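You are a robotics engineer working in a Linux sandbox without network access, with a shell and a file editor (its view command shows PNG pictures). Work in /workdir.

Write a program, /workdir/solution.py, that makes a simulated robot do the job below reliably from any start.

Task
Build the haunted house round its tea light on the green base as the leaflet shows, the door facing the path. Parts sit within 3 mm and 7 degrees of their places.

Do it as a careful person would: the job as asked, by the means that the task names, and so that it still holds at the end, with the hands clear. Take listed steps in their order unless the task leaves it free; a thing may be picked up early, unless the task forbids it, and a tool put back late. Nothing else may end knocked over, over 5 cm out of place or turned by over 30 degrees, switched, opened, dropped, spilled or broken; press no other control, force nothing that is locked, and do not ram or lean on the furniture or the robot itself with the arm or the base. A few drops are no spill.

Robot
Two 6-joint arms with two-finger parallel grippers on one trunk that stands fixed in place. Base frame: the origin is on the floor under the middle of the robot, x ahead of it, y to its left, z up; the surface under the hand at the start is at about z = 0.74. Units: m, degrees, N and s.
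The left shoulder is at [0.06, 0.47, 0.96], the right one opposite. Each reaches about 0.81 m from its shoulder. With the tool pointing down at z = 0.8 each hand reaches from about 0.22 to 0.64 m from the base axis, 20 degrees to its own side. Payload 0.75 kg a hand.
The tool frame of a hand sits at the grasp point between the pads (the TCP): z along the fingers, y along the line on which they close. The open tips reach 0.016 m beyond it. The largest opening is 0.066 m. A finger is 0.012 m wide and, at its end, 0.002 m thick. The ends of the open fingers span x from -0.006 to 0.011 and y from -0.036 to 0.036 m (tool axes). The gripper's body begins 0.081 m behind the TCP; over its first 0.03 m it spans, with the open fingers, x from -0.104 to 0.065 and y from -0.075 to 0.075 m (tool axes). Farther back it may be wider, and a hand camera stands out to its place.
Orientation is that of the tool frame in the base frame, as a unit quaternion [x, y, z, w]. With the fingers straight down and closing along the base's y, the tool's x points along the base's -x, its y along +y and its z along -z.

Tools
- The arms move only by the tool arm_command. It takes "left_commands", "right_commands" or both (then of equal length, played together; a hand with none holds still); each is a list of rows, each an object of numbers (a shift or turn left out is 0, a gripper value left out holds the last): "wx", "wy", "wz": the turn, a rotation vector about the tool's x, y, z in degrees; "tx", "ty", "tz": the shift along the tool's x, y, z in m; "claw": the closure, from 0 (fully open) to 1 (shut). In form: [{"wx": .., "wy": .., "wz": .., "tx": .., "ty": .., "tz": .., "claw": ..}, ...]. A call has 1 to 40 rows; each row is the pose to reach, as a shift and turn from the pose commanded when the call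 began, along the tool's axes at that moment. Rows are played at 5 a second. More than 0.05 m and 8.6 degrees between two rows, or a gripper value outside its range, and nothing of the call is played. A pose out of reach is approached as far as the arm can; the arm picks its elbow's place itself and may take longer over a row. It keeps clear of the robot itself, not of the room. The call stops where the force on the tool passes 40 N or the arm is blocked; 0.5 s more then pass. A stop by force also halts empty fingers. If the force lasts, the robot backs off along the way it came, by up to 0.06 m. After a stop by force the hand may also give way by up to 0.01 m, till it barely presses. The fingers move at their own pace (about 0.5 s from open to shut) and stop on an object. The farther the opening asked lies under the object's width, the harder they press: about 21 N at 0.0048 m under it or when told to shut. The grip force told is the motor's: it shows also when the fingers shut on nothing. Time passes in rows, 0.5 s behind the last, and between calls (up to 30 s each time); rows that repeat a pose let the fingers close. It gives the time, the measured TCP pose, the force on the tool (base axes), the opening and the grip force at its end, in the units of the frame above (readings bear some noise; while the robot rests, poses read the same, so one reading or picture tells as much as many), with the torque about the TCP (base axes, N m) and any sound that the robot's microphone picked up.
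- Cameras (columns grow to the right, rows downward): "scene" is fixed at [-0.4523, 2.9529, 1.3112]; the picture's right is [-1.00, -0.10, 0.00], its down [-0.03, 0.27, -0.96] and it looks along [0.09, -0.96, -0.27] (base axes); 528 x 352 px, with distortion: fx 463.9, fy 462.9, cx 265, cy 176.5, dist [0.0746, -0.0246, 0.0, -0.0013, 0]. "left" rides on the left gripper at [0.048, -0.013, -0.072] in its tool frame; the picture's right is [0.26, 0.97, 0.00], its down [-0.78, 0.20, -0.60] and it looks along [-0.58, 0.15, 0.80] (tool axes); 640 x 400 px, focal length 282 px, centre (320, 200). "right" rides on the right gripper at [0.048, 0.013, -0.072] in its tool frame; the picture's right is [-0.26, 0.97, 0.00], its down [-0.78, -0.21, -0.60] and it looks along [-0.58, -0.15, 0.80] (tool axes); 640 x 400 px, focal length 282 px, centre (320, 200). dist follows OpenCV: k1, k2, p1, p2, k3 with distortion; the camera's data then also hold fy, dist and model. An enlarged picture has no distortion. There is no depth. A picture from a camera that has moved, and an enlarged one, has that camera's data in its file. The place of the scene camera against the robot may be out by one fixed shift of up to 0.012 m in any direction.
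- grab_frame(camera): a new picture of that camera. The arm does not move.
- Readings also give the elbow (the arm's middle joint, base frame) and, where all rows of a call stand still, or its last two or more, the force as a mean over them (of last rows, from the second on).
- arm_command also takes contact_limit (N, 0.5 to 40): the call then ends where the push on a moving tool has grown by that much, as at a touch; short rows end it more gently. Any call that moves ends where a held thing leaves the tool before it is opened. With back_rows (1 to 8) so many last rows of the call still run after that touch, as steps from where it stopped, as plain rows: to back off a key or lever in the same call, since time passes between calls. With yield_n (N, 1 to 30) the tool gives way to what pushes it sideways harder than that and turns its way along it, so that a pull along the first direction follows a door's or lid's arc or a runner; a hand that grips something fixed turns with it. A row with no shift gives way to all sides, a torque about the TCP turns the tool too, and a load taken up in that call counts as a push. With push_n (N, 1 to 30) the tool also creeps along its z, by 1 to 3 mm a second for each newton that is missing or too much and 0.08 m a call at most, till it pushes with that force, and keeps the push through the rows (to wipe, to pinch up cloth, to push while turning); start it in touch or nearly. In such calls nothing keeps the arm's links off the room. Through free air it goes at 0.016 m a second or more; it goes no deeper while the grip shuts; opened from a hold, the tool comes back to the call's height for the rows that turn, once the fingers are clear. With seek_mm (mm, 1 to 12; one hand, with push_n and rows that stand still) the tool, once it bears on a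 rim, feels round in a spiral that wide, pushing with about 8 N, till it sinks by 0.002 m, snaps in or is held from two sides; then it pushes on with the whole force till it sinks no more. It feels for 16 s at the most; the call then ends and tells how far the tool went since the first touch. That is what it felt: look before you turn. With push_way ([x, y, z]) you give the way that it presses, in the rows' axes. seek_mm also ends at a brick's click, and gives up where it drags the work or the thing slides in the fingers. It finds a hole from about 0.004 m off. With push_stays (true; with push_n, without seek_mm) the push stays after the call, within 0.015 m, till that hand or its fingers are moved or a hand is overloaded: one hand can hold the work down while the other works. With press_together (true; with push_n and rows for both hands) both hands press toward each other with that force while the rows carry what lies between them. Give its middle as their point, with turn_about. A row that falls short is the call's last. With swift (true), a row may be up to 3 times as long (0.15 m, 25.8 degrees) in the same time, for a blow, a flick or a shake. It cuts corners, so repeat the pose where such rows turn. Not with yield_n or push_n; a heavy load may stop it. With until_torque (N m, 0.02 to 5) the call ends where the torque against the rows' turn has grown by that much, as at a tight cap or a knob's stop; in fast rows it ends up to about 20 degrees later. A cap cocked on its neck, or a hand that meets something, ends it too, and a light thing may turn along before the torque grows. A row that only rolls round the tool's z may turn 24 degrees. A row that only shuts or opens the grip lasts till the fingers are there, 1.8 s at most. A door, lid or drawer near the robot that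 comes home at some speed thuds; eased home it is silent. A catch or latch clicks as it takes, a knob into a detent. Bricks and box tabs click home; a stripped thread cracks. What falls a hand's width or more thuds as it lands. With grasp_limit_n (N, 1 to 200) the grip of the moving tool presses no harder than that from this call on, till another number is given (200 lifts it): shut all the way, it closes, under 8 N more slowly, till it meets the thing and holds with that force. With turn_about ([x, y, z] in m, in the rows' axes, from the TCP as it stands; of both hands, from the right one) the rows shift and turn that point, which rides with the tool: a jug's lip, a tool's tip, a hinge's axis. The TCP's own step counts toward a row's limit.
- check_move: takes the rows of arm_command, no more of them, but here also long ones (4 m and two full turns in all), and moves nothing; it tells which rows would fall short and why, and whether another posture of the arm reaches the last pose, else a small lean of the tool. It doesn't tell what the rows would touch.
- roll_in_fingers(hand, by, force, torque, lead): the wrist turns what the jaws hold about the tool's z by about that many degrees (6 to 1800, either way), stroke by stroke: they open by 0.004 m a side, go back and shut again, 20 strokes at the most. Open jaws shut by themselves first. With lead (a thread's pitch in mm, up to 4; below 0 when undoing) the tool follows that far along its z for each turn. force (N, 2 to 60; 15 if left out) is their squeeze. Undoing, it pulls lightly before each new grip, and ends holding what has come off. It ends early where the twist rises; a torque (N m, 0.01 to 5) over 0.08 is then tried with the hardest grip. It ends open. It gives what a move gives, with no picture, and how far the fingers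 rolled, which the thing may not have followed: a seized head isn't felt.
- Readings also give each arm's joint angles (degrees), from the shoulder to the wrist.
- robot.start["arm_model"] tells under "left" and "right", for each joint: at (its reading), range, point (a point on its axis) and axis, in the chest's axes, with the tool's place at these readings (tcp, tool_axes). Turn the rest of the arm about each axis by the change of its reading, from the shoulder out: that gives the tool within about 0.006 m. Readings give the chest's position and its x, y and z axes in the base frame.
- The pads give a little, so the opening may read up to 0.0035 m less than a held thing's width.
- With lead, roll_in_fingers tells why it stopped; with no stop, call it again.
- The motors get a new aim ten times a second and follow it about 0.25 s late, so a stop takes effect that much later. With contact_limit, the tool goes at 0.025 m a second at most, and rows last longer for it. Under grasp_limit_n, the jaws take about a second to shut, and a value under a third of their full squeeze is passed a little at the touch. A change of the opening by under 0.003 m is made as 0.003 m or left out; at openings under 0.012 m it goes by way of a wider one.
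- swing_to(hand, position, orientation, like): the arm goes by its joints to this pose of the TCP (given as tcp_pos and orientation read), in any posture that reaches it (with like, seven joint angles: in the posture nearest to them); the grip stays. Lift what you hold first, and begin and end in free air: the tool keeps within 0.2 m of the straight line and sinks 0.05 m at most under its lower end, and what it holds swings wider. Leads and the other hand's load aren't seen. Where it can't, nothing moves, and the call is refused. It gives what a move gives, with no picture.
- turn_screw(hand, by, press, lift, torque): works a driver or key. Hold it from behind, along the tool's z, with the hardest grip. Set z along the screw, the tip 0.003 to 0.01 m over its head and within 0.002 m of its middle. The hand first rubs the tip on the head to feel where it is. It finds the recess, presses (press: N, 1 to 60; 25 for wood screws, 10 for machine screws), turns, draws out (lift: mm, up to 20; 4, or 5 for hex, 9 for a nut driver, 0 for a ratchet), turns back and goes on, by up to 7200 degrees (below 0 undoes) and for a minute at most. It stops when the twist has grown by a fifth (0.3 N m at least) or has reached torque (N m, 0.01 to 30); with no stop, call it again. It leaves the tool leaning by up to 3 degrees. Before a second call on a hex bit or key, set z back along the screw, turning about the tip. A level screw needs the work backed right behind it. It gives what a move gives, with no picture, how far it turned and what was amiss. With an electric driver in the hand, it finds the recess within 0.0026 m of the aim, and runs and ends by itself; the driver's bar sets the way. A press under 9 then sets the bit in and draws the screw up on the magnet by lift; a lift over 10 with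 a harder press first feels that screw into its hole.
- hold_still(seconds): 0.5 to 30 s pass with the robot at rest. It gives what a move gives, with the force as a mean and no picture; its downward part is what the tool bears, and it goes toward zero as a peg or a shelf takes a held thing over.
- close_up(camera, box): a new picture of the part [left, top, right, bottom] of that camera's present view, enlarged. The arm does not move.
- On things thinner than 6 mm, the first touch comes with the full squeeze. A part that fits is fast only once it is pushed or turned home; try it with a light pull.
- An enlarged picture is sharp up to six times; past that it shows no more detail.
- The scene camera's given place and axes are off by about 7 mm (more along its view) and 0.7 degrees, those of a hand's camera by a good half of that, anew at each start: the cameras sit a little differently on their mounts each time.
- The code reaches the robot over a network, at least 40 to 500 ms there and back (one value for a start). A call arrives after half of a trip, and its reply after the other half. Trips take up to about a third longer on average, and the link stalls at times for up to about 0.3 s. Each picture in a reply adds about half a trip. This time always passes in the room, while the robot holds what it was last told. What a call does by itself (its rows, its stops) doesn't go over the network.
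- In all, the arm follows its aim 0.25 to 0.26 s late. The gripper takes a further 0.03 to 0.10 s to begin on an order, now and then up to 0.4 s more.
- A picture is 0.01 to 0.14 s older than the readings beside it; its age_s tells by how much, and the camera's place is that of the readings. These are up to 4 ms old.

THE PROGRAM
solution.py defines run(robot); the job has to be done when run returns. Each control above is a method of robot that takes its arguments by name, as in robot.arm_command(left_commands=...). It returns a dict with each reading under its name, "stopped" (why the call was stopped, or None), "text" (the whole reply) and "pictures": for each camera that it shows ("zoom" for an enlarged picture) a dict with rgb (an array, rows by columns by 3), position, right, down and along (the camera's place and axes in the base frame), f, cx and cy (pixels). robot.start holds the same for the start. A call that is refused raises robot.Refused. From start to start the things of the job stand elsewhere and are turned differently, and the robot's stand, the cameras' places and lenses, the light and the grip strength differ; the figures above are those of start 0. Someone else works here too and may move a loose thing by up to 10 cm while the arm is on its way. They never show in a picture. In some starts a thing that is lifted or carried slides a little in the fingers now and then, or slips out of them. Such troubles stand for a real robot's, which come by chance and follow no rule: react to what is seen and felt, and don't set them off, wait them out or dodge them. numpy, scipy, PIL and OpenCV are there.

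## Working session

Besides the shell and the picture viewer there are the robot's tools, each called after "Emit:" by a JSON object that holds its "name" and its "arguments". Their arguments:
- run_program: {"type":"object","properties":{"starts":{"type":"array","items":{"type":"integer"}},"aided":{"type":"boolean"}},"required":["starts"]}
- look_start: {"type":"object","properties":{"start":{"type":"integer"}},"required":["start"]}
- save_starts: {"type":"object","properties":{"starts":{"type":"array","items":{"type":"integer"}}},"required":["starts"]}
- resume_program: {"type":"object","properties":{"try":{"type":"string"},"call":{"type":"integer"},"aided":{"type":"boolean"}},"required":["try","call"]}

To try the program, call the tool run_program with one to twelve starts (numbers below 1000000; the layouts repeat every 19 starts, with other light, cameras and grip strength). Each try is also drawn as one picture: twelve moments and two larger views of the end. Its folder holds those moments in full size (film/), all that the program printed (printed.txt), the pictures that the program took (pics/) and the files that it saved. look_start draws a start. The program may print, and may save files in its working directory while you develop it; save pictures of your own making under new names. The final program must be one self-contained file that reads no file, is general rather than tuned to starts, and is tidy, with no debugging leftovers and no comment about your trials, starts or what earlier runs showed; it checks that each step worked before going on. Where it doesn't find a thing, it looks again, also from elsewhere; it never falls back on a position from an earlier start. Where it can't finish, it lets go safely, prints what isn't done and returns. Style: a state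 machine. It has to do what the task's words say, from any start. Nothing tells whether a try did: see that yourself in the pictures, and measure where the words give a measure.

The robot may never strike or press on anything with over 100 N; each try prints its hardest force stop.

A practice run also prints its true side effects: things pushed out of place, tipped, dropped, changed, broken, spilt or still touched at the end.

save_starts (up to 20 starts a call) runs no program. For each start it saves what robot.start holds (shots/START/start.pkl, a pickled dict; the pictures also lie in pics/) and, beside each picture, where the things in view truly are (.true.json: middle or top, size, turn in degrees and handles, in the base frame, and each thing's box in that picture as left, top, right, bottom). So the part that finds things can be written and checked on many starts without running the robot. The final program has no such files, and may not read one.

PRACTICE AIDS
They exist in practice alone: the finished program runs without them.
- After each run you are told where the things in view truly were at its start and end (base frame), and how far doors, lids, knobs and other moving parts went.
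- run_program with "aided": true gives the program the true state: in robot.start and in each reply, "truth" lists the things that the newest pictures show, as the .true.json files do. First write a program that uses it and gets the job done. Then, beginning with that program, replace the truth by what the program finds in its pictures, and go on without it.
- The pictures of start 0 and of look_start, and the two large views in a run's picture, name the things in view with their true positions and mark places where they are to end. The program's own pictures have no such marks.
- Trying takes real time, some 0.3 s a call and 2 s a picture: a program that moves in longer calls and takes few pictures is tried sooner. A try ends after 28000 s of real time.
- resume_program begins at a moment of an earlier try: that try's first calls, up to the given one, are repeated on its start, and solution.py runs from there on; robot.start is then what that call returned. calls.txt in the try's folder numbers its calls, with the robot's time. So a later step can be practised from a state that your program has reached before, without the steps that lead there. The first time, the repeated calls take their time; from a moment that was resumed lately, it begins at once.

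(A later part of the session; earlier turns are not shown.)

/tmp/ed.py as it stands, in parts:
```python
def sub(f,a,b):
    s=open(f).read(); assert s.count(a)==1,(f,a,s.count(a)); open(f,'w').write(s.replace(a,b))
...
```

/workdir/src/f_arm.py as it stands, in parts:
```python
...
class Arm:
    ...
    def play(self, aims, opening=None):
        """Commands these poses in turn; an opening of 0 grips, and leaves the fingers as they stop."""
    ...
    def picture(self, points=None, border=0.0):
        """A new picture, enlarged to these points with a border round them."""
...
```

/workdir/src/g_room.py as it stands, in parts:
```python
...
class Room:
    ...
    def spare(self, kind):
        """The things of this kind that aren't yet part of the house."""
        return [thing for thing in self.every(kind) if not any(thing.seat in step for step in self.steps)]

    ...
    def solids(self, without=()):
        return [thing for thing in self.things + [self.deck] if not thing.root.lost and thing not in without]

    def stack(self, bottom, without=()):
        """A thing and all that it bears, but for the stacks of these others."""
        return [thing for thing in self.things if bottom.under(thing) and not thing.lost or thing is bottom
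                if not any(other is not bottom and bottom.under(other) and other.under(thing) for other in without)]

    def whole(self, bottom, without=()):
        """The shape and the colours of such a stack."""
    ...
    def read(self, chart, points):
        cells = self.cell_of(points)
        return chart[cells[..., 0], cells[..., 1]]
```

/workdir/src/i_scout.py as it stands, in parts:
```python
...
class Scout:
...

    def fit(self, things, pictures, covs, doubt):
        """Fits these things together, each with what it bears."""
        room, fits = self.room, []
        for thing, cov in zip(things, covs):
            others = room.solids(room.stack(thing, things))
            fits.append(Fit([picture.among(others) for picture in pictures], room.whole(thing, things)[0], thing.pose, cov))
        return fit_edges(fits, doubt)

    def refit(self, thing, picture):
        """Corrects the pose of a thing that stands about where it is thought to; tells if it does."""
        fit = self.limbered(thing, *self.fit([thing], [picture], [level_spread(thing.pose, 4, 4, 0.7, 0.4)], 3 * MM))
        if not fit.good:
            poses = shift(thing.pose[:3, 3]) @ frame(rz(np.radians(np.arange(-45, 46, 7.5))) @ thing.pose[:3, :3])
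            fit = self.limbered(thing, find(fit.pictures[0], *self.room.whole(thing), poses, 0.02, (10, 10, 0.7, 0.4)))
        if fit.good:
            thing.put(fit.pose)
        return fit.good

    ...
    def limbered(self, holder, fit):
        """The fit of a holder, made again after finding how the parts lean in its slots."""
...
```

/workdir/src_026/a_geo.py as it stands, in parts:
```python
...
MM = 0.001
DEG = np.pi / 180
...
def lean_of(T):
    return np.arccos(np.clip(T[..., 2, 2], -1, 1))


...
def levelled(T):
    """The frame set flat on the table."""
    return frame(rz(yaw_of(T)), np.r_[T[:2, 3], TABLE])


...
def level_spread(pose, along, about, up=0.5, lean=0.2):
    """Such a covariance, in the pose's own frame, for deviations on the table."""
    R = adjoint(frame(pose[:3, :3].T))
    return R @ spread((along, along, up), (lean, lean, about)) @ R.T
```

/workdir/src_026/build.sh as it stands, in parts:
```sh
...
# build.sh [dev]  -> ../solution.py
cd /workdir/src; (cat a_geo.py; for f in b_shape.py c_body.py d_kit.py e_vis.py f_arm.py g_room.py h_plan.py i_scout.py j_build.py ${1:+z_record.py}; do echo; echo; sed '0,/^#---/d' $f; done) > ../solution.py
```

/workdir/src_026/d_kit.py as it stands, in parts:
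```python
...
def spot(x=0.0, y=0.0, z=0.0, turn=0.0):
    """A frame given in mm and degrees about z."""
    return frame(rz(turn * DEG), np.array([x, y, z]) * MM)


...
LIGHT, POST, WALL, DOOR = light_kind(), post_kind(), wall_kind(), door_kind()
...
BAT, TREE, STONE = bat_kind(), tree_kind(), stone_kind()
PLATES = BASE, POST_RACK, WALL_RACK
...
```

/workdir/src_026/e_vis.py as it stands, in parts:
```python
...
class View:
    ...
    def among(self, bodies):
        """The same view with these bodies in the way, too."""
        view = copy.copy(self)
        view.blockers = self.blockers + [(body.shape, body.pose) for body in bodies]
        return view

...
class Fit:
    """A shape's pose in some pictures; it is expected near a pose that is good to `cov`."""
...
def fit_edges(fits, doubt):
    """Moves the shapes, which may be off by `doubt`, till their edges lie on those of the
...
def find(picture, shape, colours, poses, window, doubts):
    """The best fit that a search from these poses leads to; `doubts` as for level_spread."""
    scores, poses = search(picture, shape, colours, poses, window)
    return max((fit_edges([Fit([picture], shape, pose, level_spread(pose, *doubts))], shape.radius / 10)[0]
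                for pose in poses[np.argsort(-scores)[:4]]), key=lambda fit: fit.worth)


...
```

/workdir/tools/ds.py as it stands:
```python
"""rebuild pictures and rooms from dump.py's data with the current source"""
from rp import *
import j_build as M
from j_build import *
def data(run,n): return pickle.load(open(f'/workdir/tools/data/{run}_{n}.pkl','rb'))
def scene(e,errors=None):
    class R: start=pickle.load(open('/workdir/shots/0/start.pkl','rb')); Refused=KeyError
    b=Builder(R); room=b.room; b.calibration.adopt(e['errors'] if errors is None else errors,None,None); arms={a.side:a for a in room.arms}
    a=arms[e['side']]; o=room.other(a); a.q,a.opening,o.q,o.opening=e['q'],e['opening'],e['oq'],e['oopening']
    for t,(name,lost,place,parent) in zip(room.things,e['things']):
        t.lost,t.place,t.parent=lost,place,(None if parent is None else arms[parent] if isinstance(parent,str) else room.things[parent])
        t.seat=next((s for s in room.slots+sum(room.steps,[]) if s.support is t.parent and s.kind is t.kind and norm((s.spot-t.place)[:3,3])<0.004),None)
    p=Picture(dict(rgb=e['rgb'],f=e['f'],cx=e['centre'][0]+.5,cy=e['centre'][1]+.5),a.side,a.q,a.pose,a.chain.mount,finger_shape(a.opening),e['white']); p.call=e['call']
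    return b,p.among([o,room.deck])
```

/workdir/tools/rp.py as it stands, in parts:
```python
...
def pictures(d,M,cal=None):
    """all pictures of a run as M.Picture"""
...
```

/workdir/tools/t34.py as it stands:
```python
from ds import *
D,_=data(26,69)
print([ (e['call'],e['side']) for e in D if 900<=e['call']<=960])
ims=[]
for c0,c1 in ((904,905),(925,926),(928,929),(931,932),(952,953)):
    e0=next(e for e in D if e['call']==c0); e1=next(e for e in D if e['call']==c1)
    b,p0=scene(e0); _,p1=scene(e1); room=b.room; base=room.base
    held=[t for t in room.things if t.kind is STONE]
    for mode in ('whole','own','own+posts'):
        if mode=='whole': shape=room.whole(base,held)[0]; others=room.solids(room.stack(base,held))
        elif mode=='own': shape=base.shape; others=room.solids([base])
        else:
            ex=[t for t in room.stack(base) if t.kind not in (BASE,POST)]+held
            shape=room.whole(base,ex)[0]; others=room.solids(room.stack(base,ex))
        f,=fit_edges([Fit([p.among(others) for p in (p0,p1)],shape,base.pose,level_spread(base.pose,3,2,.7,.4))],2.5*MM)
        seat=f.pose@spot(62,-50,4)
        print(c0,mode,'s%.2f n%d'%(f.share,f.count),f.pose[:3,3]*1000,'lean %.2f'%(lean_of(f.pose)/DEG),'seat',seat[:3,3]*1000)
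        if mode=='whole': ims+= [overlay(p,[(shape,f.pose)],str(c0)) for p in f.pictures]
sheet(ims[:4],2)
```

View /workdir/pics/a.png

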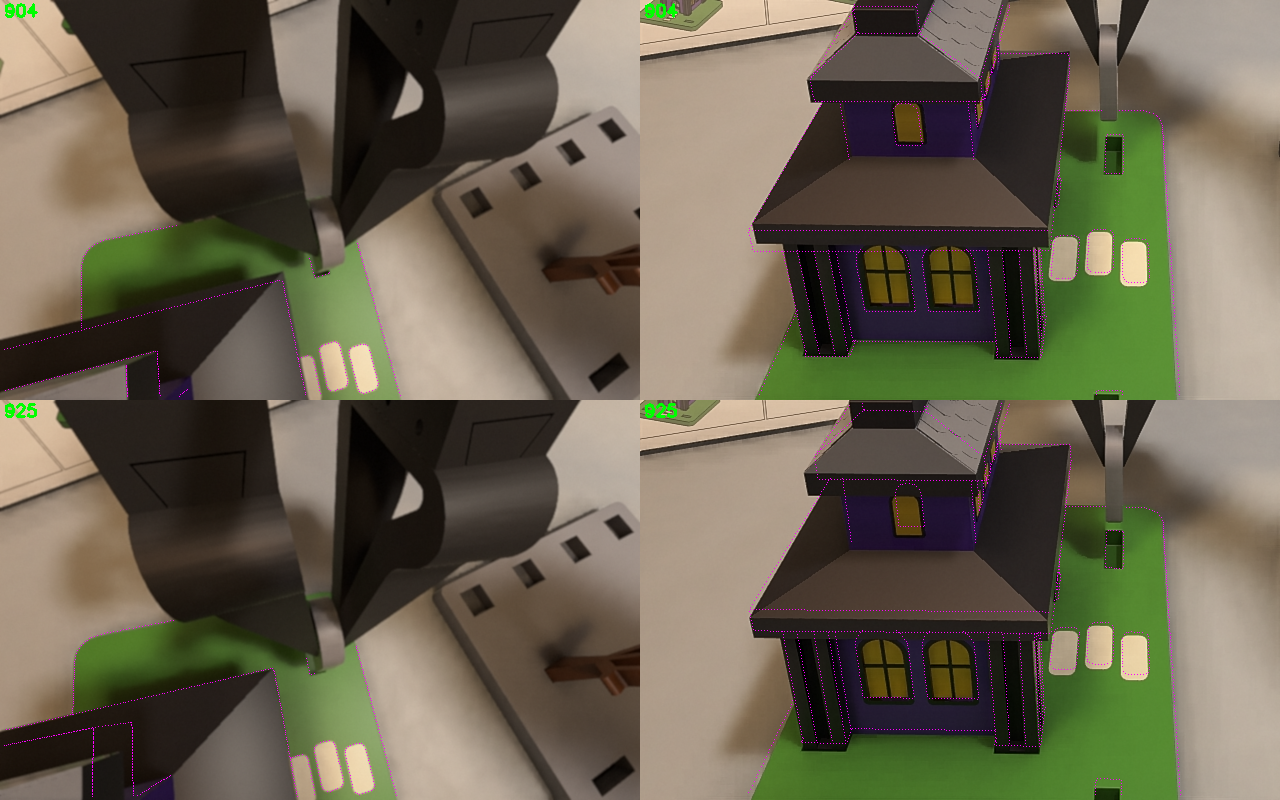

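```bash
cd /workdir/tools; export OMP_NUM_THREADS=1; sed -i "s/for mode in ('whole','own','own+posts')/for mode in ('nostorey',)/; s/ex=\[t for t in room.stack(base) if t.kind not in (BASE,POST)\]+held/ex=room.every(STOREY)+held/; s/^sheet.*//" t34.py; python3 t34.py; cd ..; cat src/f_arm.py
```

```text
[(904, 'right'), (905, 'left'), (907, 'right'), (908, 'left'), (919, 'right'), (920, 'left'), (925, 'right'), (926, 'left'), (928, 'right'), (929, 'left'), (931, 'right'), (932, 'left'), (934, 'right'), (935, 'left'), (947, 'right'), (948, 'left'), (952, 'right'), (953, 'left'), (955, 'right'), (957, 'right'), (958, 'right'), (959, 'right')]
904 nostorey s0.89 n565 [381.83 -40.41 740.49] lean 0.17 seat [ 430.71 -103.3   744.32]
925 nostorey s0.75 n617 [381.94 -40.08 741.54] lean 1.07 seat [ 430.97 -102.91  744.44]
928 nostorey s0.85 n882 [381.76 -40.34 741.06] lean 0.39 seat [ 430.81 -103.12  744.64]
931 nostorey s0.56 n602 [381.65 -40.01 742.44] lean 2.44 seat [ 430.34 -103.16  743.13]
952 nostorey s0.82 n600 [381.9  -40.06 740.9 ] lean 0.13 seat [ 430.78 -102.95  744.78]
from e_vis import *
#---
# ---------------------------------------------------------------- calibration

class Calibration:
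    """The errors of both arms, found from views of the base."""

    DOUBT = np.r_[np.radians([0.6, 0.6, 0.6, 1.2, 1.2, 3.5]), np.tile(np.repeat([3 * MM, 0.4 * DEG], 3), 2)]
    OWN = {'left': np.arange(18), 'right': np.arange(18, 36)}

    def __init__(self):
        self.forget()

    def forget(self):
        self.views = []                         # (side, joints, base as seen, covariance)
        self.adopt(np.zeros(36), None, None)

    def adopt(self, errors, base, cov):
        self.errors, self.base, self.cov = errors, base, cov
        self.chains = {side: Chain(side, errors[self.OWN[side]]) for side in SIDES}

    def rates(self, side, q, seen):
        """The base's pose by one view, its derivatives by the unknowns, and which these are."""
        chain = self.chains[side]
        tool, points, axes = chain.links(q)
        pose = tool @ chain.mount @ seen
        J = np.c_[motion(pose, points, axes), adjoint(inv(pose) @ tool), adjoint(inv(pose) @ chain.root)]
        return pose, np.c_[J, -np.eye(6)[:, [0, 1, 5]]], np.r_[self.OWN[side], 36:39]

    def add(self, picture, fit):
        """Takes in a view of the base, unless it disagrees with the others."""
        before = self.errors, self.base, self.cov
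        if not self.views:
            self.base = levelled(fit.pose)
        self.views.append((picture.side, picture.q, picture.inward @ fit.pose, fit.cov + picture.jitter(fit.pose)))
        agrees = self.solve() < 30
        if not agrees:
            self.views.pop()
            self.adopt(*before)
        return agrees

    def solve(self):
        """Fits all views together and returns the misfit of the last."""
        prior = np.r_[np.tile(self.DOUBT, 2) ** -2.0, 1, 1, 1]
        for _ in range(4):
            H, g = np.diag(prior), prior * np.r_[self.errors, 0, 0, 0]
            for side, q, seen, cov in self.views:
                pose, J, used = self.rates(side, q, seen)
                e, W = untwist(inv(self.base) @ pose), np.linalg.inv(cov)
                H[np.ix_(used, used)] += J.T @ W @ J
                g[used] += J.T @ W @ e
            step = -np.linalg.solve(H, g)
            self.adopt(self.errors + step[:36], self.base @ frame(rz(step[38]), (*step[36:38], 0)), np.linalg.inv(H))
        return e @ W @ e

    def worth(self, side, q):
        """How much a view of the base from this posture would tell."""
        chain = self.chains[side]
        _, J, used = self.rates(side, q, inv(chain.tool(q) @ chain.mount) @ self.base)
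        return np.linalg.slogdet(J @ self.cov[np.ix_(used, used)] @ J.T + spread(0.3, 0.07))[1]


# ---------------------------------------------------------------- an arm

class Trouble(Exception):
    """A move ended early or can't be made."""


class Arm:
    """One arm. Its frames are true ones, but `aim`, the commanded one, is as the robot reckons."""

    # How far each joint stays beyond its aim while its angle rises and while it falls.
    LAG = np.radians([[-0.14, 0.35, -0.05, -0.15, -0.21, -0.16], [0.14, 2.4, 0.75, 0.15, 0.21, 0.16]])
    READ = [0, 1, 3, 4, 5, 6]
    berth = 0.03                                # room to be left round it

    def __init__(self, robot, side, calibration):
        self.robot, self.side, self.calibration, self.plain = robot, side, calibration, Chain(side)
        self.signs = np.array([-1, 1, 1, -1, 1, -1]) if side == 'left' else np.ones(6)
        self.note(robot.start)
        self.aim, self.lag = self.plain.tool(self.q), self.LAG
        self.skew = robot.start['pictures'][side]['position'] - (self.aim @ self.plain.mount)[:3, 3]
        self.opening, self.load, self.white = self.width, None, np.float32([185, 175, 165])

    def note(self, reply):
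        side = self.side
        read = frame(Rotation.from_quat(reply[side + '_orientation']).as_matrix(), reply[side + '_tcp_pos'])
        self.q = self.plain.sharpen(np.radians(reply[side + '_joint angles'])[self.READ] * self.signs, read)
        self.width, self.borne = reply[side + '_width'], reply[side + '_contact_force'][2]

    @property
    def chain(self):
        return self.calibration.chains[self.side]

    @property
    def pose(self):
        return self.chain.tool(self.q)

    @property
    def shape(self):
        return self.shape_at(self.q)

    def shape_at(self, q):
        tool, points, _ = self.chain.links(q)
        return arm_shape(apply(inv(tool), points[2])).join(finger_shape(self.opening), np.eye(4))

    def balls(self):
        """Balls round the hand and what it holds, in the tool's frame."""
        if not self.load:
            return np.unique(np.r_[hand_balls(self.opening), hand_balls(WIDEST)], axis=0)
        held = self.load.kind.balls
        return np.r_[hand_balls(self.opening), np.c_[apply(self.load.place, held[:, :3]), held[:, 3]]]

    def swing(self, posture):
        """Goes by the joints, which also makes the commanded pose a known one."""
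        q, like = posture - self.LAG.mean(0), np.zeros(7)
        self.aim, self.lag = self.plain.tool(q), self.LAG
        like[self.READ] = np.degrees(q) * self.signs
        self.note(self.robot.swing_to(hand=self.side, position=self.aim[:3, 3].tolist(), like=like.tolist(),
                                      orientation=Rotation.from_matrix(self.aim[:3, :3]).as_quat().tolist()))

    def play(self, aims, opening=None):
        """Commands these poses in turn; an opening of 0 grips, and leaves the fingers as they stop."""
        for first in range(0, len(aims), 40):
            part = aims[first:first + 40]
            values = (untwist(inv(self.aim) @ part) / np.r_[1, 1, 1, DEG, DEG, DEG]).round(7).tolist()
            rows = [dict(zip(('tx', 'ty', 'tz', 'wx', 'wy', 'wz'), v)) for v in values]
            if opening is not None:
                rows = [dict(row, claw=float(np.clip(1 - opening / WIDEST, 0, 1))) for row in rows]
            reply = self.robot.arm_command(**{self.side + '_commands': rows})
            self.note(reply)
            self.aim = part[-1]
            if opening is not None:
                self.opening = opening or self.width + MM
            if reply['stopped'] or np.abs(self.q - self.plain.joints(self.aim)).max() > 8 * DEG:
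                self.swing(self.q)
                raise Trouble(reply['stopped'] or 'the arm fell short')
            if self.load and not self.holds():
                raise Trouble(f'the {self.load.kind.name} has slipped out')

    def holds(self):
        return self.width > max(1.5 * MM, 0.5 * self.opening - MM)

    def grip(self, opening):
        self.play(self.aim[None], opening)

    def relax(self):
        """Aims where the arm is, so that it presses on nothing."""
        self.play(self.plain.tool(np.linspace(self.plain.joints(self.aim), self.q - self.lag.mean(0), 3)[1:]))

    def travel(self, route, pace=0.04, opening=None):
        """Goes through these postures, straight in the joints, aiming off by their lag."""
        corners, q = [self.plain.joints(self.aim)], self.q
        for goal in route:
            lag = np.where(np.abs(goal - q) < 0.1 * DEG, np.clip(q - corners[-1], *self.LAG), np.where(goal > q, *self.LAG))
            corners += [q - lag, goal - lag]
            q = goal
        dense = np.concatenate([np.linspace(a, b, 30) for a, b in zip(corners, corners[1:])])
        frames = self.plain.tool(dense)
        moves = untwist(inv(frames[:-1]) @ frames[1:])
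        gone = np.r_[0, np.cumsum(np.maximum(norm(moves[:, :3]) / pace, norm(moves[:, 3:]) / (3.3 * pace)) + 1e-9)]
        rows = np.arange(1, np.ceil(gone[-1]) + 3)
        speed = np.minimum(np.minimum(rows, rows[::-1]), 3)
        at = np.r_[np.cumsum(speed) / speed.sum(), 1] * gone[-1]
        self.lag = self.LAG
        self.play(self.plain.tool(np.array([np.interp(at, gone, joint) for joint in dense.T]).T), opening)

    def glide(self, goal):
        """Goes slowly and straight to a tool frame close by."""
        here = self.pose
        self.travel(self.chain.joints(here @ twist(np.linspace(0, untwist(inv(here) @ goal), 5)[1:])), 0.012)

    def shift_for(self, tip, goal):
        """The shift of the aim that is likeliest to bring a point of the tool to the goal, given
        the joints' slack, and that the arm strays the more the farther its aim is shifted."""
        best = goal - apply(self.pose, tip)
        aimed = self.plain.joints(shift(best) @ self.aim)
        tool, points, axes = self.plain.links(aimed)
        per_shift = np.linalg.solve(motion(shift(tool[:3, 3]), points, axes), np.eye(6)[:, :3]).T
        offset, near, heading = aimed - best @ per_shift, np.clip(self.q, *(aimed + self.lag)), rz(aimed[0]).T
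        tool, points, axes = self.chain.links(near)
        at, astray = apply(tool, tip), unit([[1, 1, 1], [1, -1, -1], [-1, 1, -1], [-1, -1, 1]]) @ heading
        for spans, counts in (((7, 3, 26), (15, 5, 35)), ((0.8, 0.9, 1), (7, 7, 7))):
            ways = best + MM * grid(*[np.linspace(-a, a, n) for a, n in zip(spans, counts)]) @ heading
            strays = np.sqrt(0.3 * MM * np.minimum(norm(ways) + MM, 7 * MM))
            q = offset + (ways + strays[:, None] * astray[:, None]) @ per_shift
            miss = at + (np.clip(self.q, q + self.lag[0], q + self.lag[1]) - near) @ np.cross(axes, at - points) - goal
            best = ways[((miss ** 2).sum(-1).mean(0) + 0.005 * MM * norm(ways)).argmin()]
        return best

    def slide(self, tip, goal):
        """Brings a point of the tool to the goal without turning the aim, which is the arm's
        quietest way to move, and learns the joints' lag on the way."""
        way, before = self.shift_for(tip, goal), self.q
        rows = int(max(norm(goal - apply(self.pose, tip)) / (5 * MM), norm(way) / 0.04)) + 1
        self.play(shift(np.linspace(0, way, rows + 1)[1:]) @ self.aim)
        lag, moved = self.q - self.plain.joints(self.aim), self.q - before
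        self.lag = self.lag + np.where(np.abs(moved) > 0.08 * DEG, (lag - np.where(moved > 0, *self.lag)) / 2, 0)
        self.lag = self.lag + lag - np.clip(lag, *self.lag)

    def home_in(self, tip, goal, within):
        """Comes down to the goal in ever smaller steps, till the point is that close or is borne."""
        free = self.borne
        for tries in range(10):
            miss = apply(self.pose, tip) - goal
            if max(norm(miss[:2]), abs(miss[2]) / 1.4) < within * max(tries / 4, 1) or self.borne - free > 7:
                break
            self.slide(tip, drawn(frame(self.pose[:3, :3], goal), np.clip(0.4 * miss[2] - 2 * MM, 0, 10 * MM))[:3, 3])

    def lower(self, tip, goal, entry):
        """Lets a point of the tool down to the goal, in small steps near a rim that lies `entry`
        over it, and stops where something bears the tool. Tells the height that is left."""
        miss, free, urge, leeway = apply(self.pose, tip) - goal, self.borne, 0.0, 0.8 * MM
        for _ in range(30):
            over = miss[2] - entry
            inside = over < -2 * MM
            caught = inside or over < -0.7 * MM and norm(miss[:2]) < 2 * MM
            if over > 2 * MM:
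                free = self.borne
            if miss[2] < 0.8 * MM or self.borne - free > (9 if caught else 4) or urge > (6 if caught else 3) * MM:
                break
            step = min(miss[2], 15 * MM, -2 * over) if inside else max(1.3 * MM, 0.45 * over, over - 12 * MM)
            astray = norm(miss[:2]) > leeway and over > -0.5 * MM and over - step < 1.5 * MM
            if astray:
                step, leeway = max(over - 1.5 * MM, 0), leeway + 0.08 * MM
            self.slide(tip, goal + (miss[2] - step - urge * (not astray)) * UP)
            before, miss = miss, apply(self.pose, tip) - goal
            urge = 0.0 if before[2] - miss[2] > 0.4 * MM else urge + 0.8 * MM * (not astray)
        return miss[2]

    def view(self, q=None):
        return View(self.chain.tool(self.q if q is None else q), self.chain.mount, finger_shape(self.opening))

    def picture(self, points=None, border=0.0):
        """A new picture, enlarged to these points with a border round them."""
        zoom, view = 1, self.view()
        if points is not None:
            uv = view.project(points)
            pad = border * view.scale(points.mean(0))
            low, high = np.clip([uv.min(0) - pad, uv.max(0) + pad], 0, view.size)
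            zoom = min(*view.size / np.maximum(high - low, 1), 5, 3.3 / MM / view.scale(points.mean(0)))
        if zoom < 1.2:
            data = self.robot.grab_frame(camera=self.side)['pictures'][self.side]
        else:
            half = view.size / zoom / 2
            middle = np.clip((low + high) / 2, half, view.size - half)
            box = np.r_[middle - half, middle + half].round().astype(int).tolist()
            data = self.robot.close_up(camera=self.side, box=box)['pictures']['zoom']
        u, _, vt = np.linalg.svd(np.c_[data['right'], data['down'], data['along']])
        q = self.plain.sharpen(self.q, frame(u @ vt, data['position'] - self.skew) @ inv(self.plain.mount))
        picture = Picture(data, self.side, q, self.chain.tool(q), self.chain.mount, view.fingers, self.white)
        self.white = picture.white
        return picture
```

```bash
cd /workdir; export OMP_NUM_THREADS=1; cat > /tmp/e1.py <<'E'
exec(open('/tmp/ed.py').read())
sub('i_scout.py','''    def fit(self, things, pictures, covs, doubt):
        """Fits these things together, each with what it bears."""
        room, fits = self.room, []
        for thing, cov in zip(things, covs):
            others = room.solids(room.stack(thing, things))
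            fits.append(Fit([picture.among(others) for picture in pictures], room.whole(thing, things)[0], thing.pose, cov))
        return fit_edges(fits, doubt)
''','''    def fit(self, things, pictures, covs, doubt):
        """Fits these things together, each with what it bears without much play."""
        room, fits = self.room, []
        apart = things + [part for part in room.things if part.kind is not POST and part not in room.spare(part.kind)]
        for thing, cov in zip(things, covs):
            views = [picture.among(room.solids(room.stack(thing, apart))) for picture in pictures]
            pose = levelled(thing.pose) if thing.kind in PLATES else thing.pose
            fits.append(Fit(views, room.whole(thing, apart)[0], pose, cov))
        return fit_edges(fits, doubt)
''')
sub('i_scout.py','''            fit = self.limbered(thing, find(fit.pictures[0], *self.room.whole(thing), poses, 0.02, (10, 10, 0.7, 0.4)))
''','''            view = picture.among(self.room.solids(self.room.stack(thing)))
            fit = self.limbered(thing, find(view, *self.room.whole(thing), poses, 0.02, (10, 10, 0.7, 0.4)))
''')
E
cat /tmp/ed.py; python3 /tmp/e1.py; grep -n "def levelled" -A4 src/a_geo.py; grep -n "def level_spread" -A8 src/a_geo.py
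cd tools; cat > t34.py <<'E'
from ds import *
D,_=data(26,69)
for c0,c1 in ((904,905),(925,926),(928,929),(931,932),(952,953)):
    e0=next(e for e in D if e['call']==c0); e1=next(e for e in D if e['call']==c1)
    b,p0=scene(e0); _,p1=scene(e1); room=b.room; base=room.base
    held=[t for t in room.things if t.kind is STONE]
    f,=b.scout.fit([base],[p0,p1],[level_spread(base.pose,3,2,.7,.4)],2.5*MM)
    seat=f.pose@spot(62,-50,4)
    print(c0,'s%.2f n%d'%(f.share,f.count),f.pose[:3,3]*1000,'lean %.2f'%(lean_of(f.pose)/DEG),'seat',seat[:3,3]*1000)
E
python3 t34.py
```

```text
def sub(f,a,b):
    s=open(f).read(); assert s.count(a)==1,(f,a,s.count(a)); open(f,'w').write(s.replace(a,b))
def between(f,a,b,new):
    s=open(f).read(); assert s.count(a)==1,(f,a,s.count(a)); i=s.index(a); j=s.index(b,i) if b else len(s); open(f,'w').write(s[:i]+new+s[j:])
113:def levelled(T):
114-    """The frame set flat on the table."""
115-    return frame(rz(yaw_of(T)), np.r_[T[:2, 3], TABLE])
116-
117-
128:def level_spread(pose, along, about, up=0.5, lean=0.2):
129-    """Such a covariance, in the pose's own frame, for deviations on the table."""
130-    R = adjoint(frame(pose[:3, :3].T))
131-    return R @ spread((along, along, up), (lean, lean, about)) @ R.T
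904 s0.60 n1112 [382.03 -40.39 741.11] lean 0.74 seat [ 431.09 -103.12  745.39]
925 s0.57 n1144 [382.3  -40.05 742.56] lean 1.97 seat [ 431.17 -103.04  744.4 ]
928 s0.56 n1207 [382.16 -40.16 742.82] lean 2.05 seat [ 431.1  -103.11  744.53]
931 s0.54 n1271 [381.86 -40.09 743.02] lean 2.26 seat [ 430.89 -102.97  744.47]
952 s0.72 n1316 [382.05 -40.06 740.71] lean 0.59 seat [ 430.97 -102.89  745.14]Traceback (most recent call last):
  File "/tmp/e1.py", line 2, in <module>
    sub('i_scout.py','''    def fit(self, things, pictures, covs, doubt):
    ~~~^^^^^^^^^^^^^^^^^^^^^^^^^^^^^^^^^^^^^^^^^^^^^^^^^^^^^^^^^^^^^^^^^^
            """Fits these things together, each with what it bears."""
            ^^^^^^^^^^^^^^^^^^^^^^^^^^^^^^^^^^^^^^^^^^^^^^^^^^^^^^^^^^
    ...<13 lines>...
            return fit_edges(fits, doubt)
            ^^^^^^^^^^^^^^^^^^^^^^^^^^^^^
    ''')
    ^^^^
  File "<string>", line 2, in sub
FileNotFoundError: [Errno 2] No such file or directory: 'i_scout.py'
```

```bash
cd /workdir/src; export OMP_NUM_THREADS=1; python3 /tmp/e1.py; cd ../tools; python3 t34.py; cat ../src/h_plan.py | head -270
```

```text
904 s0.97 n468 [381.82 -40.44 740.3 ] lean 0.24 seat [ 430.71 -103.32  744.34]
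925 s0.96 n527 [381.87 -40.22 740.15] lean 0.20 seat [ 430.79 -103.07  744.27]
928 s0.90 n739 [381.74 -40.38 740.45] lean 0.13 seat [ 430.68 -103.21  744.52]
931 s0.92 n523 [381.72 -40.31 741.  ] lean 0.23 seat [ 430.74 -103.1   744.93]
952 s0.87 n503 [381.9  -40.06 740.59] lean 0.13 seat [ 430.79 -102.94  744.45]
from g_room import *
#---
# ---------------------------------------------------------------- planning

SAFE = 0.022                                    # the least gap on a free way
EXCHANGE = 1.0                                  # the cost of passing a part from hand to hand
RISES = np.array([[0], [0.02], [0.06]])         # heights at which a way in from above is checked


def strain(merit):
    """The cost of a merit, which is 1 at best and 0 at the limit of what can be done."""
    return np.where(merit > 0, (1 - np.minimum(merit, 1)) ** 2, np.inf)


def stretch(arm, tools, rises=RISES):
    """The cost for an arm of taking these tool frames and of rising from them."""
    merit = np.min([ease(arm.chain.joints(raised(tools, rise[0]))) for rise in rises], 0)
    return strain(merit) + 0.1 * (lean_of(tools @ frame(DOWN)) / (45 * DEG)) ** 2


class Move:
    """A way to bring a thing to a seat, or without one to the other hand; the thing's frame is
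    to be turned by `turn` first."""

    def __init__(self, cost=np.inf, arm=None, thing=None, seat=None, turn=None, grip=None, width=0.0, slack=0.0):
        self.cost, self.arm, self.thing, self.seat = cost, arm, thing, seat
        self.turn, self.grip, self.width, self.opening = turn, grip, width, min(width + slack, WIDEST)

    @property
    def pick(self):
        return self.thing.pose @ self.turn @ self.grip

    def like(self, other):
        apart = untwist(inv(self.pick) @ other.pick)
        return self.arm is other.arm and norm(apart[:3]) < 8 * MM and norm(apart[3:]) < 25 * DEG

    def __bool__(self):
        return bool(self.cost < np.inf)

    def __lt__(self, other):
        return self.cost < other.cost


class Planner:
    LOOSE, TIGHT = 11 * MM, 5 * MM              # how much wider than a thing the fingers open

    def __init__(self, room):
        self.room = room
        self.chance = np.random.default_rng(0)
        self.shunned = []                       # picks that have failed: arm, thing and tool frame

    def shun(self, move):
        self.shunned.append((move.arm, move.thing, move.pick))

    def aversion(self, thing, tools):
        """What it costs each arm to take the thing by these tool frames as it has tried in vain."""
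        costs = np.zeros((2, *tools.shape[:-2]))
        for arm, other, pick in self.shunned:
            alike = (tools[..., :3, :3] * pick[:3, :3]).sum((-1, -2)) > 1 + 2 * np.cos(15 * DEG)
            costs[self.room.arms.index(arm)] += 0.25 * alike * (other is thing)
        return costs

    # ---- grips

    def tightness(self, tools, openings, bodies, held=None, wanted=True, rises=RISES):
        """The cost of the open hand's nearness to these bodies; the held one it may just miss."""
        cost = np.full(tools.shape[:-2], np.inf)
        for opening in np.unique(openings):
            some = np.broadcast_to((openings == opening) & wanted, cost.shape)
            if some.any():
                balls = hand_balls(min(opening, WIDEST))
                distinct, which = np.unique(tools[some].round(5), axis=0, return_inverse=True)
                points = apply(np.r_[drawn(distinct, rises[:2, 0]), raised(drawn(distinct, 0.02), rises[2:] - 0.02)], balls[:, :3])
                merit = self.room.gaps(points, balls[:, 3], bodies, True, 6 * MM) / (6 * MM)
                if held:
                    merit = np.minimum(merit, self.room.gaps(points, balls[:, 3], [held], False, 1.5 * MM) / (1.5 * MM))
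                cost[some] = strain(merit.min(0))[which.ravel()]
        return cost

    def picks(self, thing, slack, without=()):
        """The grips for each of a thing's like turns, each as deep as there is room for the
        fingertips, and what they cost each arm."""
        kind, bodies = thing.kind, self.room.solids([thing, *without])
        tools, openings = thing.pose @ kind.turns[:, None] @ kind.grips, np.minimum(kind.widths + slack, WIDEST)
        costs = np.array([stretch(arm, tools) for arm in self.room.arms]) + kind.costs + self.aversion(thing, tools)
        some, lifts = costs.min(0) < np.inf, np.arange(0, 8.6, 0.85) * MM
        options = drawn(tools[some], lifts)
        tips = apply(options, fingertips(np.broadcast_to(openings, some.shape)[some]))
        lift = (self.room.gaps(tips, np.zeros(4), bodies, True, 2 * MM).T - 0.01 * lifts).argmax(1)
        tools[some] = options[lift, np.arange(len(lift))]
        costs[:, some] += strain(1 - lifts[lift] / (10 * MM))
        costs += self.tightness(tools, openings, bodies, thing, some)
        return thing, slack, inv(thing.pose @ kind.turns)[:, None] @ tools, costs + 0.4 * (slack < self.LOOSE)

    def seating(self, thing, seat, slack):
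        """What it costs each arm to set a thing into this seat by each grip."""
        kind, bodies = seat.kind, self.room.solids([thing])
        tools = above(seat.pose @ kind.grips, TABLE + 2 * MM)
        costs = np.array([stretch(arm, tools, np.r_[RISES, [[seat.entry + 0.04]]]) for arm in self.room.arms])
        return costs + self.tightness(tools, kind.widths + slack, bodies, Thing(kind, seat.pose), costs.min(0) < np.inf)

    def best_move(self, picks, seat):
        """The best way to fill the seat by one of these picks."""
        kind, best = seat.kind, Move()
        for thing, slack, grips, costs in picks:
            if costs.min() < best.cost:
                costs = costs + self.seating(thing, seat, slack)[:, None]
                a, k, g = np.unravel_index(costs.argmin(), costs.shape)
                best = min(best, Move(costs[a, k, g], self.room.arms[a], thing, seat, kind.turns[k], grips[k, g],
                                      kind.widths[g], slack))
        return best

    def direct_moves(self, seats, things=None):
        """The best move for each of these seats."""
        moves = [Move()] * len(seats)
        for slack in (self.LOOSE, self.TIGHT):
            for kind in dict.fromkeys(seat.kind for seat, move in zip(seats, moves) if move.cost > 0.7):
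                picks = [self.picks(thing, slack) for thing in things or self.room.spare(kind)]
                moves = [min(move, self.best_move(picks, seat)) if seat.kind is kind else move
                         for seat, move in zip(seats, moves)]
        return moves

    def hardest_move(self, seats):
        """The direct move for that one of the seats which is hardest to fill."""
        return max(filter(None, self.direct_moves(seats)), default=Move())

    def next_move(self, seats):
        """The move that fills one of these seats; a part that has fallen over comes first."""
        spares = list(dict.fromkeys(thing for seat in seats for thing in self.room.spare(seat.kind)))
        for thing in sorted(spares, key=lambda thing: thing.upright):
            fitting = [seat for seat in seats if seat.kind is thing.kind]
            move = self.hardest_move(seats) if thing.upright else min(self.direct_moves(fitting, [thing]))
            if move.cost > 2 * EXCHANGE:
                move = min(move, self.relay(thing, fitting))
            if move:
                break
        return move

    def clearings(self, thing, kept_free=()):
        """Points of bare table that have room for a thing, well away from these others."""
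        room, cells, found = self.room, self.room.cells, []
        free = np.minimum(room.leeway(room.solids([thing])), room.distances(kept_free) - 0.02).ravel() - thing.shape.radius
        for side in SIDES:
            awkward = np.abs(norm(cells[:, :2] - SHOULDER[side][:2]) - 0.42)
            score = 4 * np.minimum(free, 0.04) - np.maximum(awkward, 0.05) - 0.15 * norm(cells - thing.pose[:3, 3])
            score[free < 0.01] = -np.inf
            for _ in range(2):
                if score.max() > -np.inf:
                    found.append(cells[score.argmax()])
                    score[norm(cells - found[-1]) < 0.08] = -np.inf
        return found

    def move_aside(self, thing, kept_free):
        """The move that sets a thing down out of the way of these others."""
        yaws = yaw_of(thing.pose) + np.radians([0, -30, 30])
        seats = [Seat(thing.kind, None, frame(rz(yaw), at)) for at in self.clearings(thing, kept_free) for yaw in yaws]
        return min(self.direct_moves(seats, [thing]), default=Move())

    def stops(self, thing):
        """Seats for setting a held part down: in its holder, or on the table, if need be as it is held."""
        room, kind = self.room, thing.kind
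        rests = kind.rests + [grounded(kind.shape, thing.pose[:3, :3])]
        return [slot for slot in room.empty(room.slots) if slot.kind is kind] + [
            Seat(kind, None, frame(rz(yaw), at) @ rest)
            for at in self.clearings(thing) for rest in rests for yaw in np.radians(np.arange(0, 360, 45))]

    def onward(self, arm, seats):
        """The best way to bring what the arm holds to one of these seats."""
        thing, best = arm.load, Move()
        grips = inv(thing.place @ thing.kind.turns)
        for seat, slack in itertools.product(seats, (self.LOOSE, self.TIGHT)):
            balls = hand_balls(min(arm.opening + slack, WIDEST))
            tools = raised(seat.pose @ grips, np.r_[RISES, [[seat.entry + 0.04]]])
            gaps = self.room.gaps(apply(tools, balls[:, :3]), balls[:, 3], self.room.solids([thing]))
            costs = strain(ease(arm.chain.joints(tools)).min(0) + 0.05) + strain(gaps.min(0) / (6 * MM) + 0.4)
            costs += 0.3 * (np.arange(len(grips)) > 0) + 0.4 * (slack < self.LOOSE)
            k = costs.argmin()
            best = min(best, Move(costs[k], arm, thing, seat, thing.kind.turns[k], grips[k], arm.opening, slack))
        return best

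    # ---- from hand to hand

    def meeting(self, kind, grip, width):
        """What each grip on a thing costs while another hand holds it by this one; either hand
        must be able to draw back till it is free."""
        aloft = shift(2 * UP)
        thing, fingers, palm = Thing(kind, aloft @ inv(grip)), finger_shape(width + self.TIGHT), arm_shape(-0.3 * UP)
        tools = thing.pose @ kind.turns[:, None] @ kind.grips
        hand = [Body(fingers, aloft, 2 * MM), Body(palm, aloft, 15 * MM)]
        costs = 0.15 * (1 + tools[..., 2, 2]) + self.tightness(tools, kind.widths + self.LOOSE, hand, thing, rises=RISES[:1])
        for theirs, mine in ((aloft, backed(tools)), (backed(aloft), tools)):
            hand = [Body(shape, theirs, Arm.berth + SAFE) for shape in (finger_shape(WIDEST), palm)]
            costs += self.tightness(mine, WIDEST, hand, None, costs < np.inf, RISES[:1])
        return costs

    def prospects(self, thing, seats):
        """What it costs each arm from each grip on to get the thing into one of the seats, if need
        be by passing it on once."""
        kind = thing.kind
        direct = np.min([self.seating(thing, seat, self.LOOSE) for seat in seats], 0)
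        costs = direct.copy()
        for a, own in enumerate(direct + kind.costs):
            for g in np.argsort(own)[:24:4]:
                passed = own[g] + 2 * EXCHANGE + self.meeting(kind, kind.grips[g], kind.widths[g]).min(0)
                costs[1 - a] = np.minimum(costs[1 - a], passed)
        return costs + kind.costs

    def offerings(self, arm, thing):
        """Postures between the arms in which this one may hold a thing out, and their costs."""
        x, y, z, tilt, bearing, roll = grid((0.3, 0.39, 0.48), np.arange(-0.2, 0.21, 0.1), (0.13, 0.19, 0.26),
                                            *map(np.radians, ((20, 45, 70, 95), (-50, -25, 0, 25, 50), range(0, 360, 30)))).T
        bearing += np.arctan2(y - SHOULDER[arm.side][1], x - SHOULDER[arm.side][0])
        tools = frame(rz(bearing) @ ry(np.pi - tilt) @ rz(roll), np.c_[x, y, TABLE + z])
        postures = arm.chain.joints(tools)
        costs = strain(np.minimum(ease(postures), ease(arm.chain.joints(backed(tools)))) - 0.2) + 2 * z
        some = self.chance.permutation(np.flatnonzero(costs < np.inf))[:2500]
        balls = np.r_[hand_balls(WIDEST)[:18], [(0, 0, 0, 1.5 * thing.shape.radius)]]
        some = some[self.room.gaps(*arm.chain.body(postures[some], balls), self.room.solids([thing])) > SAFE]
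        return postures[some], costs[some]

    def exchange(self, giver, thing, grip, width, prospects, offerings):
        """The best move by which the other arm takes over a thing that is held by this grip."""
        room, kind, taker = self.room, thing.kind, self.room.other(giver)
        costs = prospects[room.arms.index(taker)] + self.meeting(kind, grip, width) + EXCHANGE
        turns, grips = np.unravel_index(np.argsort(costs, None)[:40], costs.shape)
        postures, efforts = offerings
        tools = giver.chain.tool(postures)[:, None] @ inv(grip) @ kind.turns[turns] @ kind.grips[grips]
        reaches = taker.chain.joints(np.array([tools, backed(tools)]))
        costs = costs[turns, grips] + efforts[:, None] + strain(ease(reaches).min(0) - 0.2)
        costs += self.aversion(thing, tools)[room.arms.index(taker)]
        for p, n in zip(*np.unravel_index(np.argsort(costs, None)[:600:3], costs.shape)):
            points, radii = taker.chain.body(reaches[:, p, n], hand_balls(WIDEST)[:18])
            if costs[p, n] < np.inf and room.gaps(points, radii, room.solids([thing])).min() > SAFE + 0.01:
                other = Body(giver.shape_at(postures[p]), giver.chain.tool(postures[p]), 0)
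                if (room.gaps(points, radii, [other]) > [0.012, giver.berth + SAFE]).all():
                    g = grips[n]
                    move = Move(costs[p, n], taker, thing, None, kind.turns[turns[n]], kind.grips[g], kind.widths[g], self.LOOSE)
                    move.offer = postures[p]
                    return move
        return Move()

    def relay(self, thing, seats):
        """The best pick of a thing from which it can reach one of the seats by way of the other hand."""
        kind, best, tried = thing.kind, Move(), []
        prospects, offerings = self.prospects(thing, seats), [self.offerings(arm, thing) for arm in self.room.arms]
        for _, slack, grips, costs in (self.picks(thing, slack) for slack in (self.LOOSE, self.TIGHT)):
            for a, k, g in zip(*np.unravel_index(np.argsort(costs, None)[:(costs < np.inf).sum()], costs.shape)):
                move = Move(costs[a, k, g], self.room.arms[a], thing, None, kind.turns[k], grips[k, g], kind.widths[g], slack)
                if len(tried) < 12 and move.cost + 1.5 * EXCHANGE < best.cost and not any(move.like(other) for other in tried):
                    tried.append(move)
                    move.cost += self.exchange(move.arm, thing, move.grip, move.width, prospects, offerings[a]).cost
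                    best = min(best, move)
        return best

    def handing_over(self, arm, seats):
        """The best move by which the other arm takes over what this one holds, for one of these seats."""
        thing = arm.load
        return self.exchange(arm, thing, inv(thing.place), arm.opening, self.prospects(thing, seats), self.offerings(arm, thing))

    # ---- the building site

    def building_costs(self, sites):
        """About how hard it would be to finish the house with the base at each of these sites."""
        room, total = self.room, np.zeros(len(sites))
        house, frames = [room.base], {BASE: np.eye(4)}
        for step in room.steps:
            taken, built = [thing for thing in room.things if thing.kind in frames], list(house)
            for seat in step:
                frames[seat.kind] = frames[seat.support.kind] @ seat.spot
                house.append(Thing(seat.kind, room.base.pose @ frames[seat.kind]))
```

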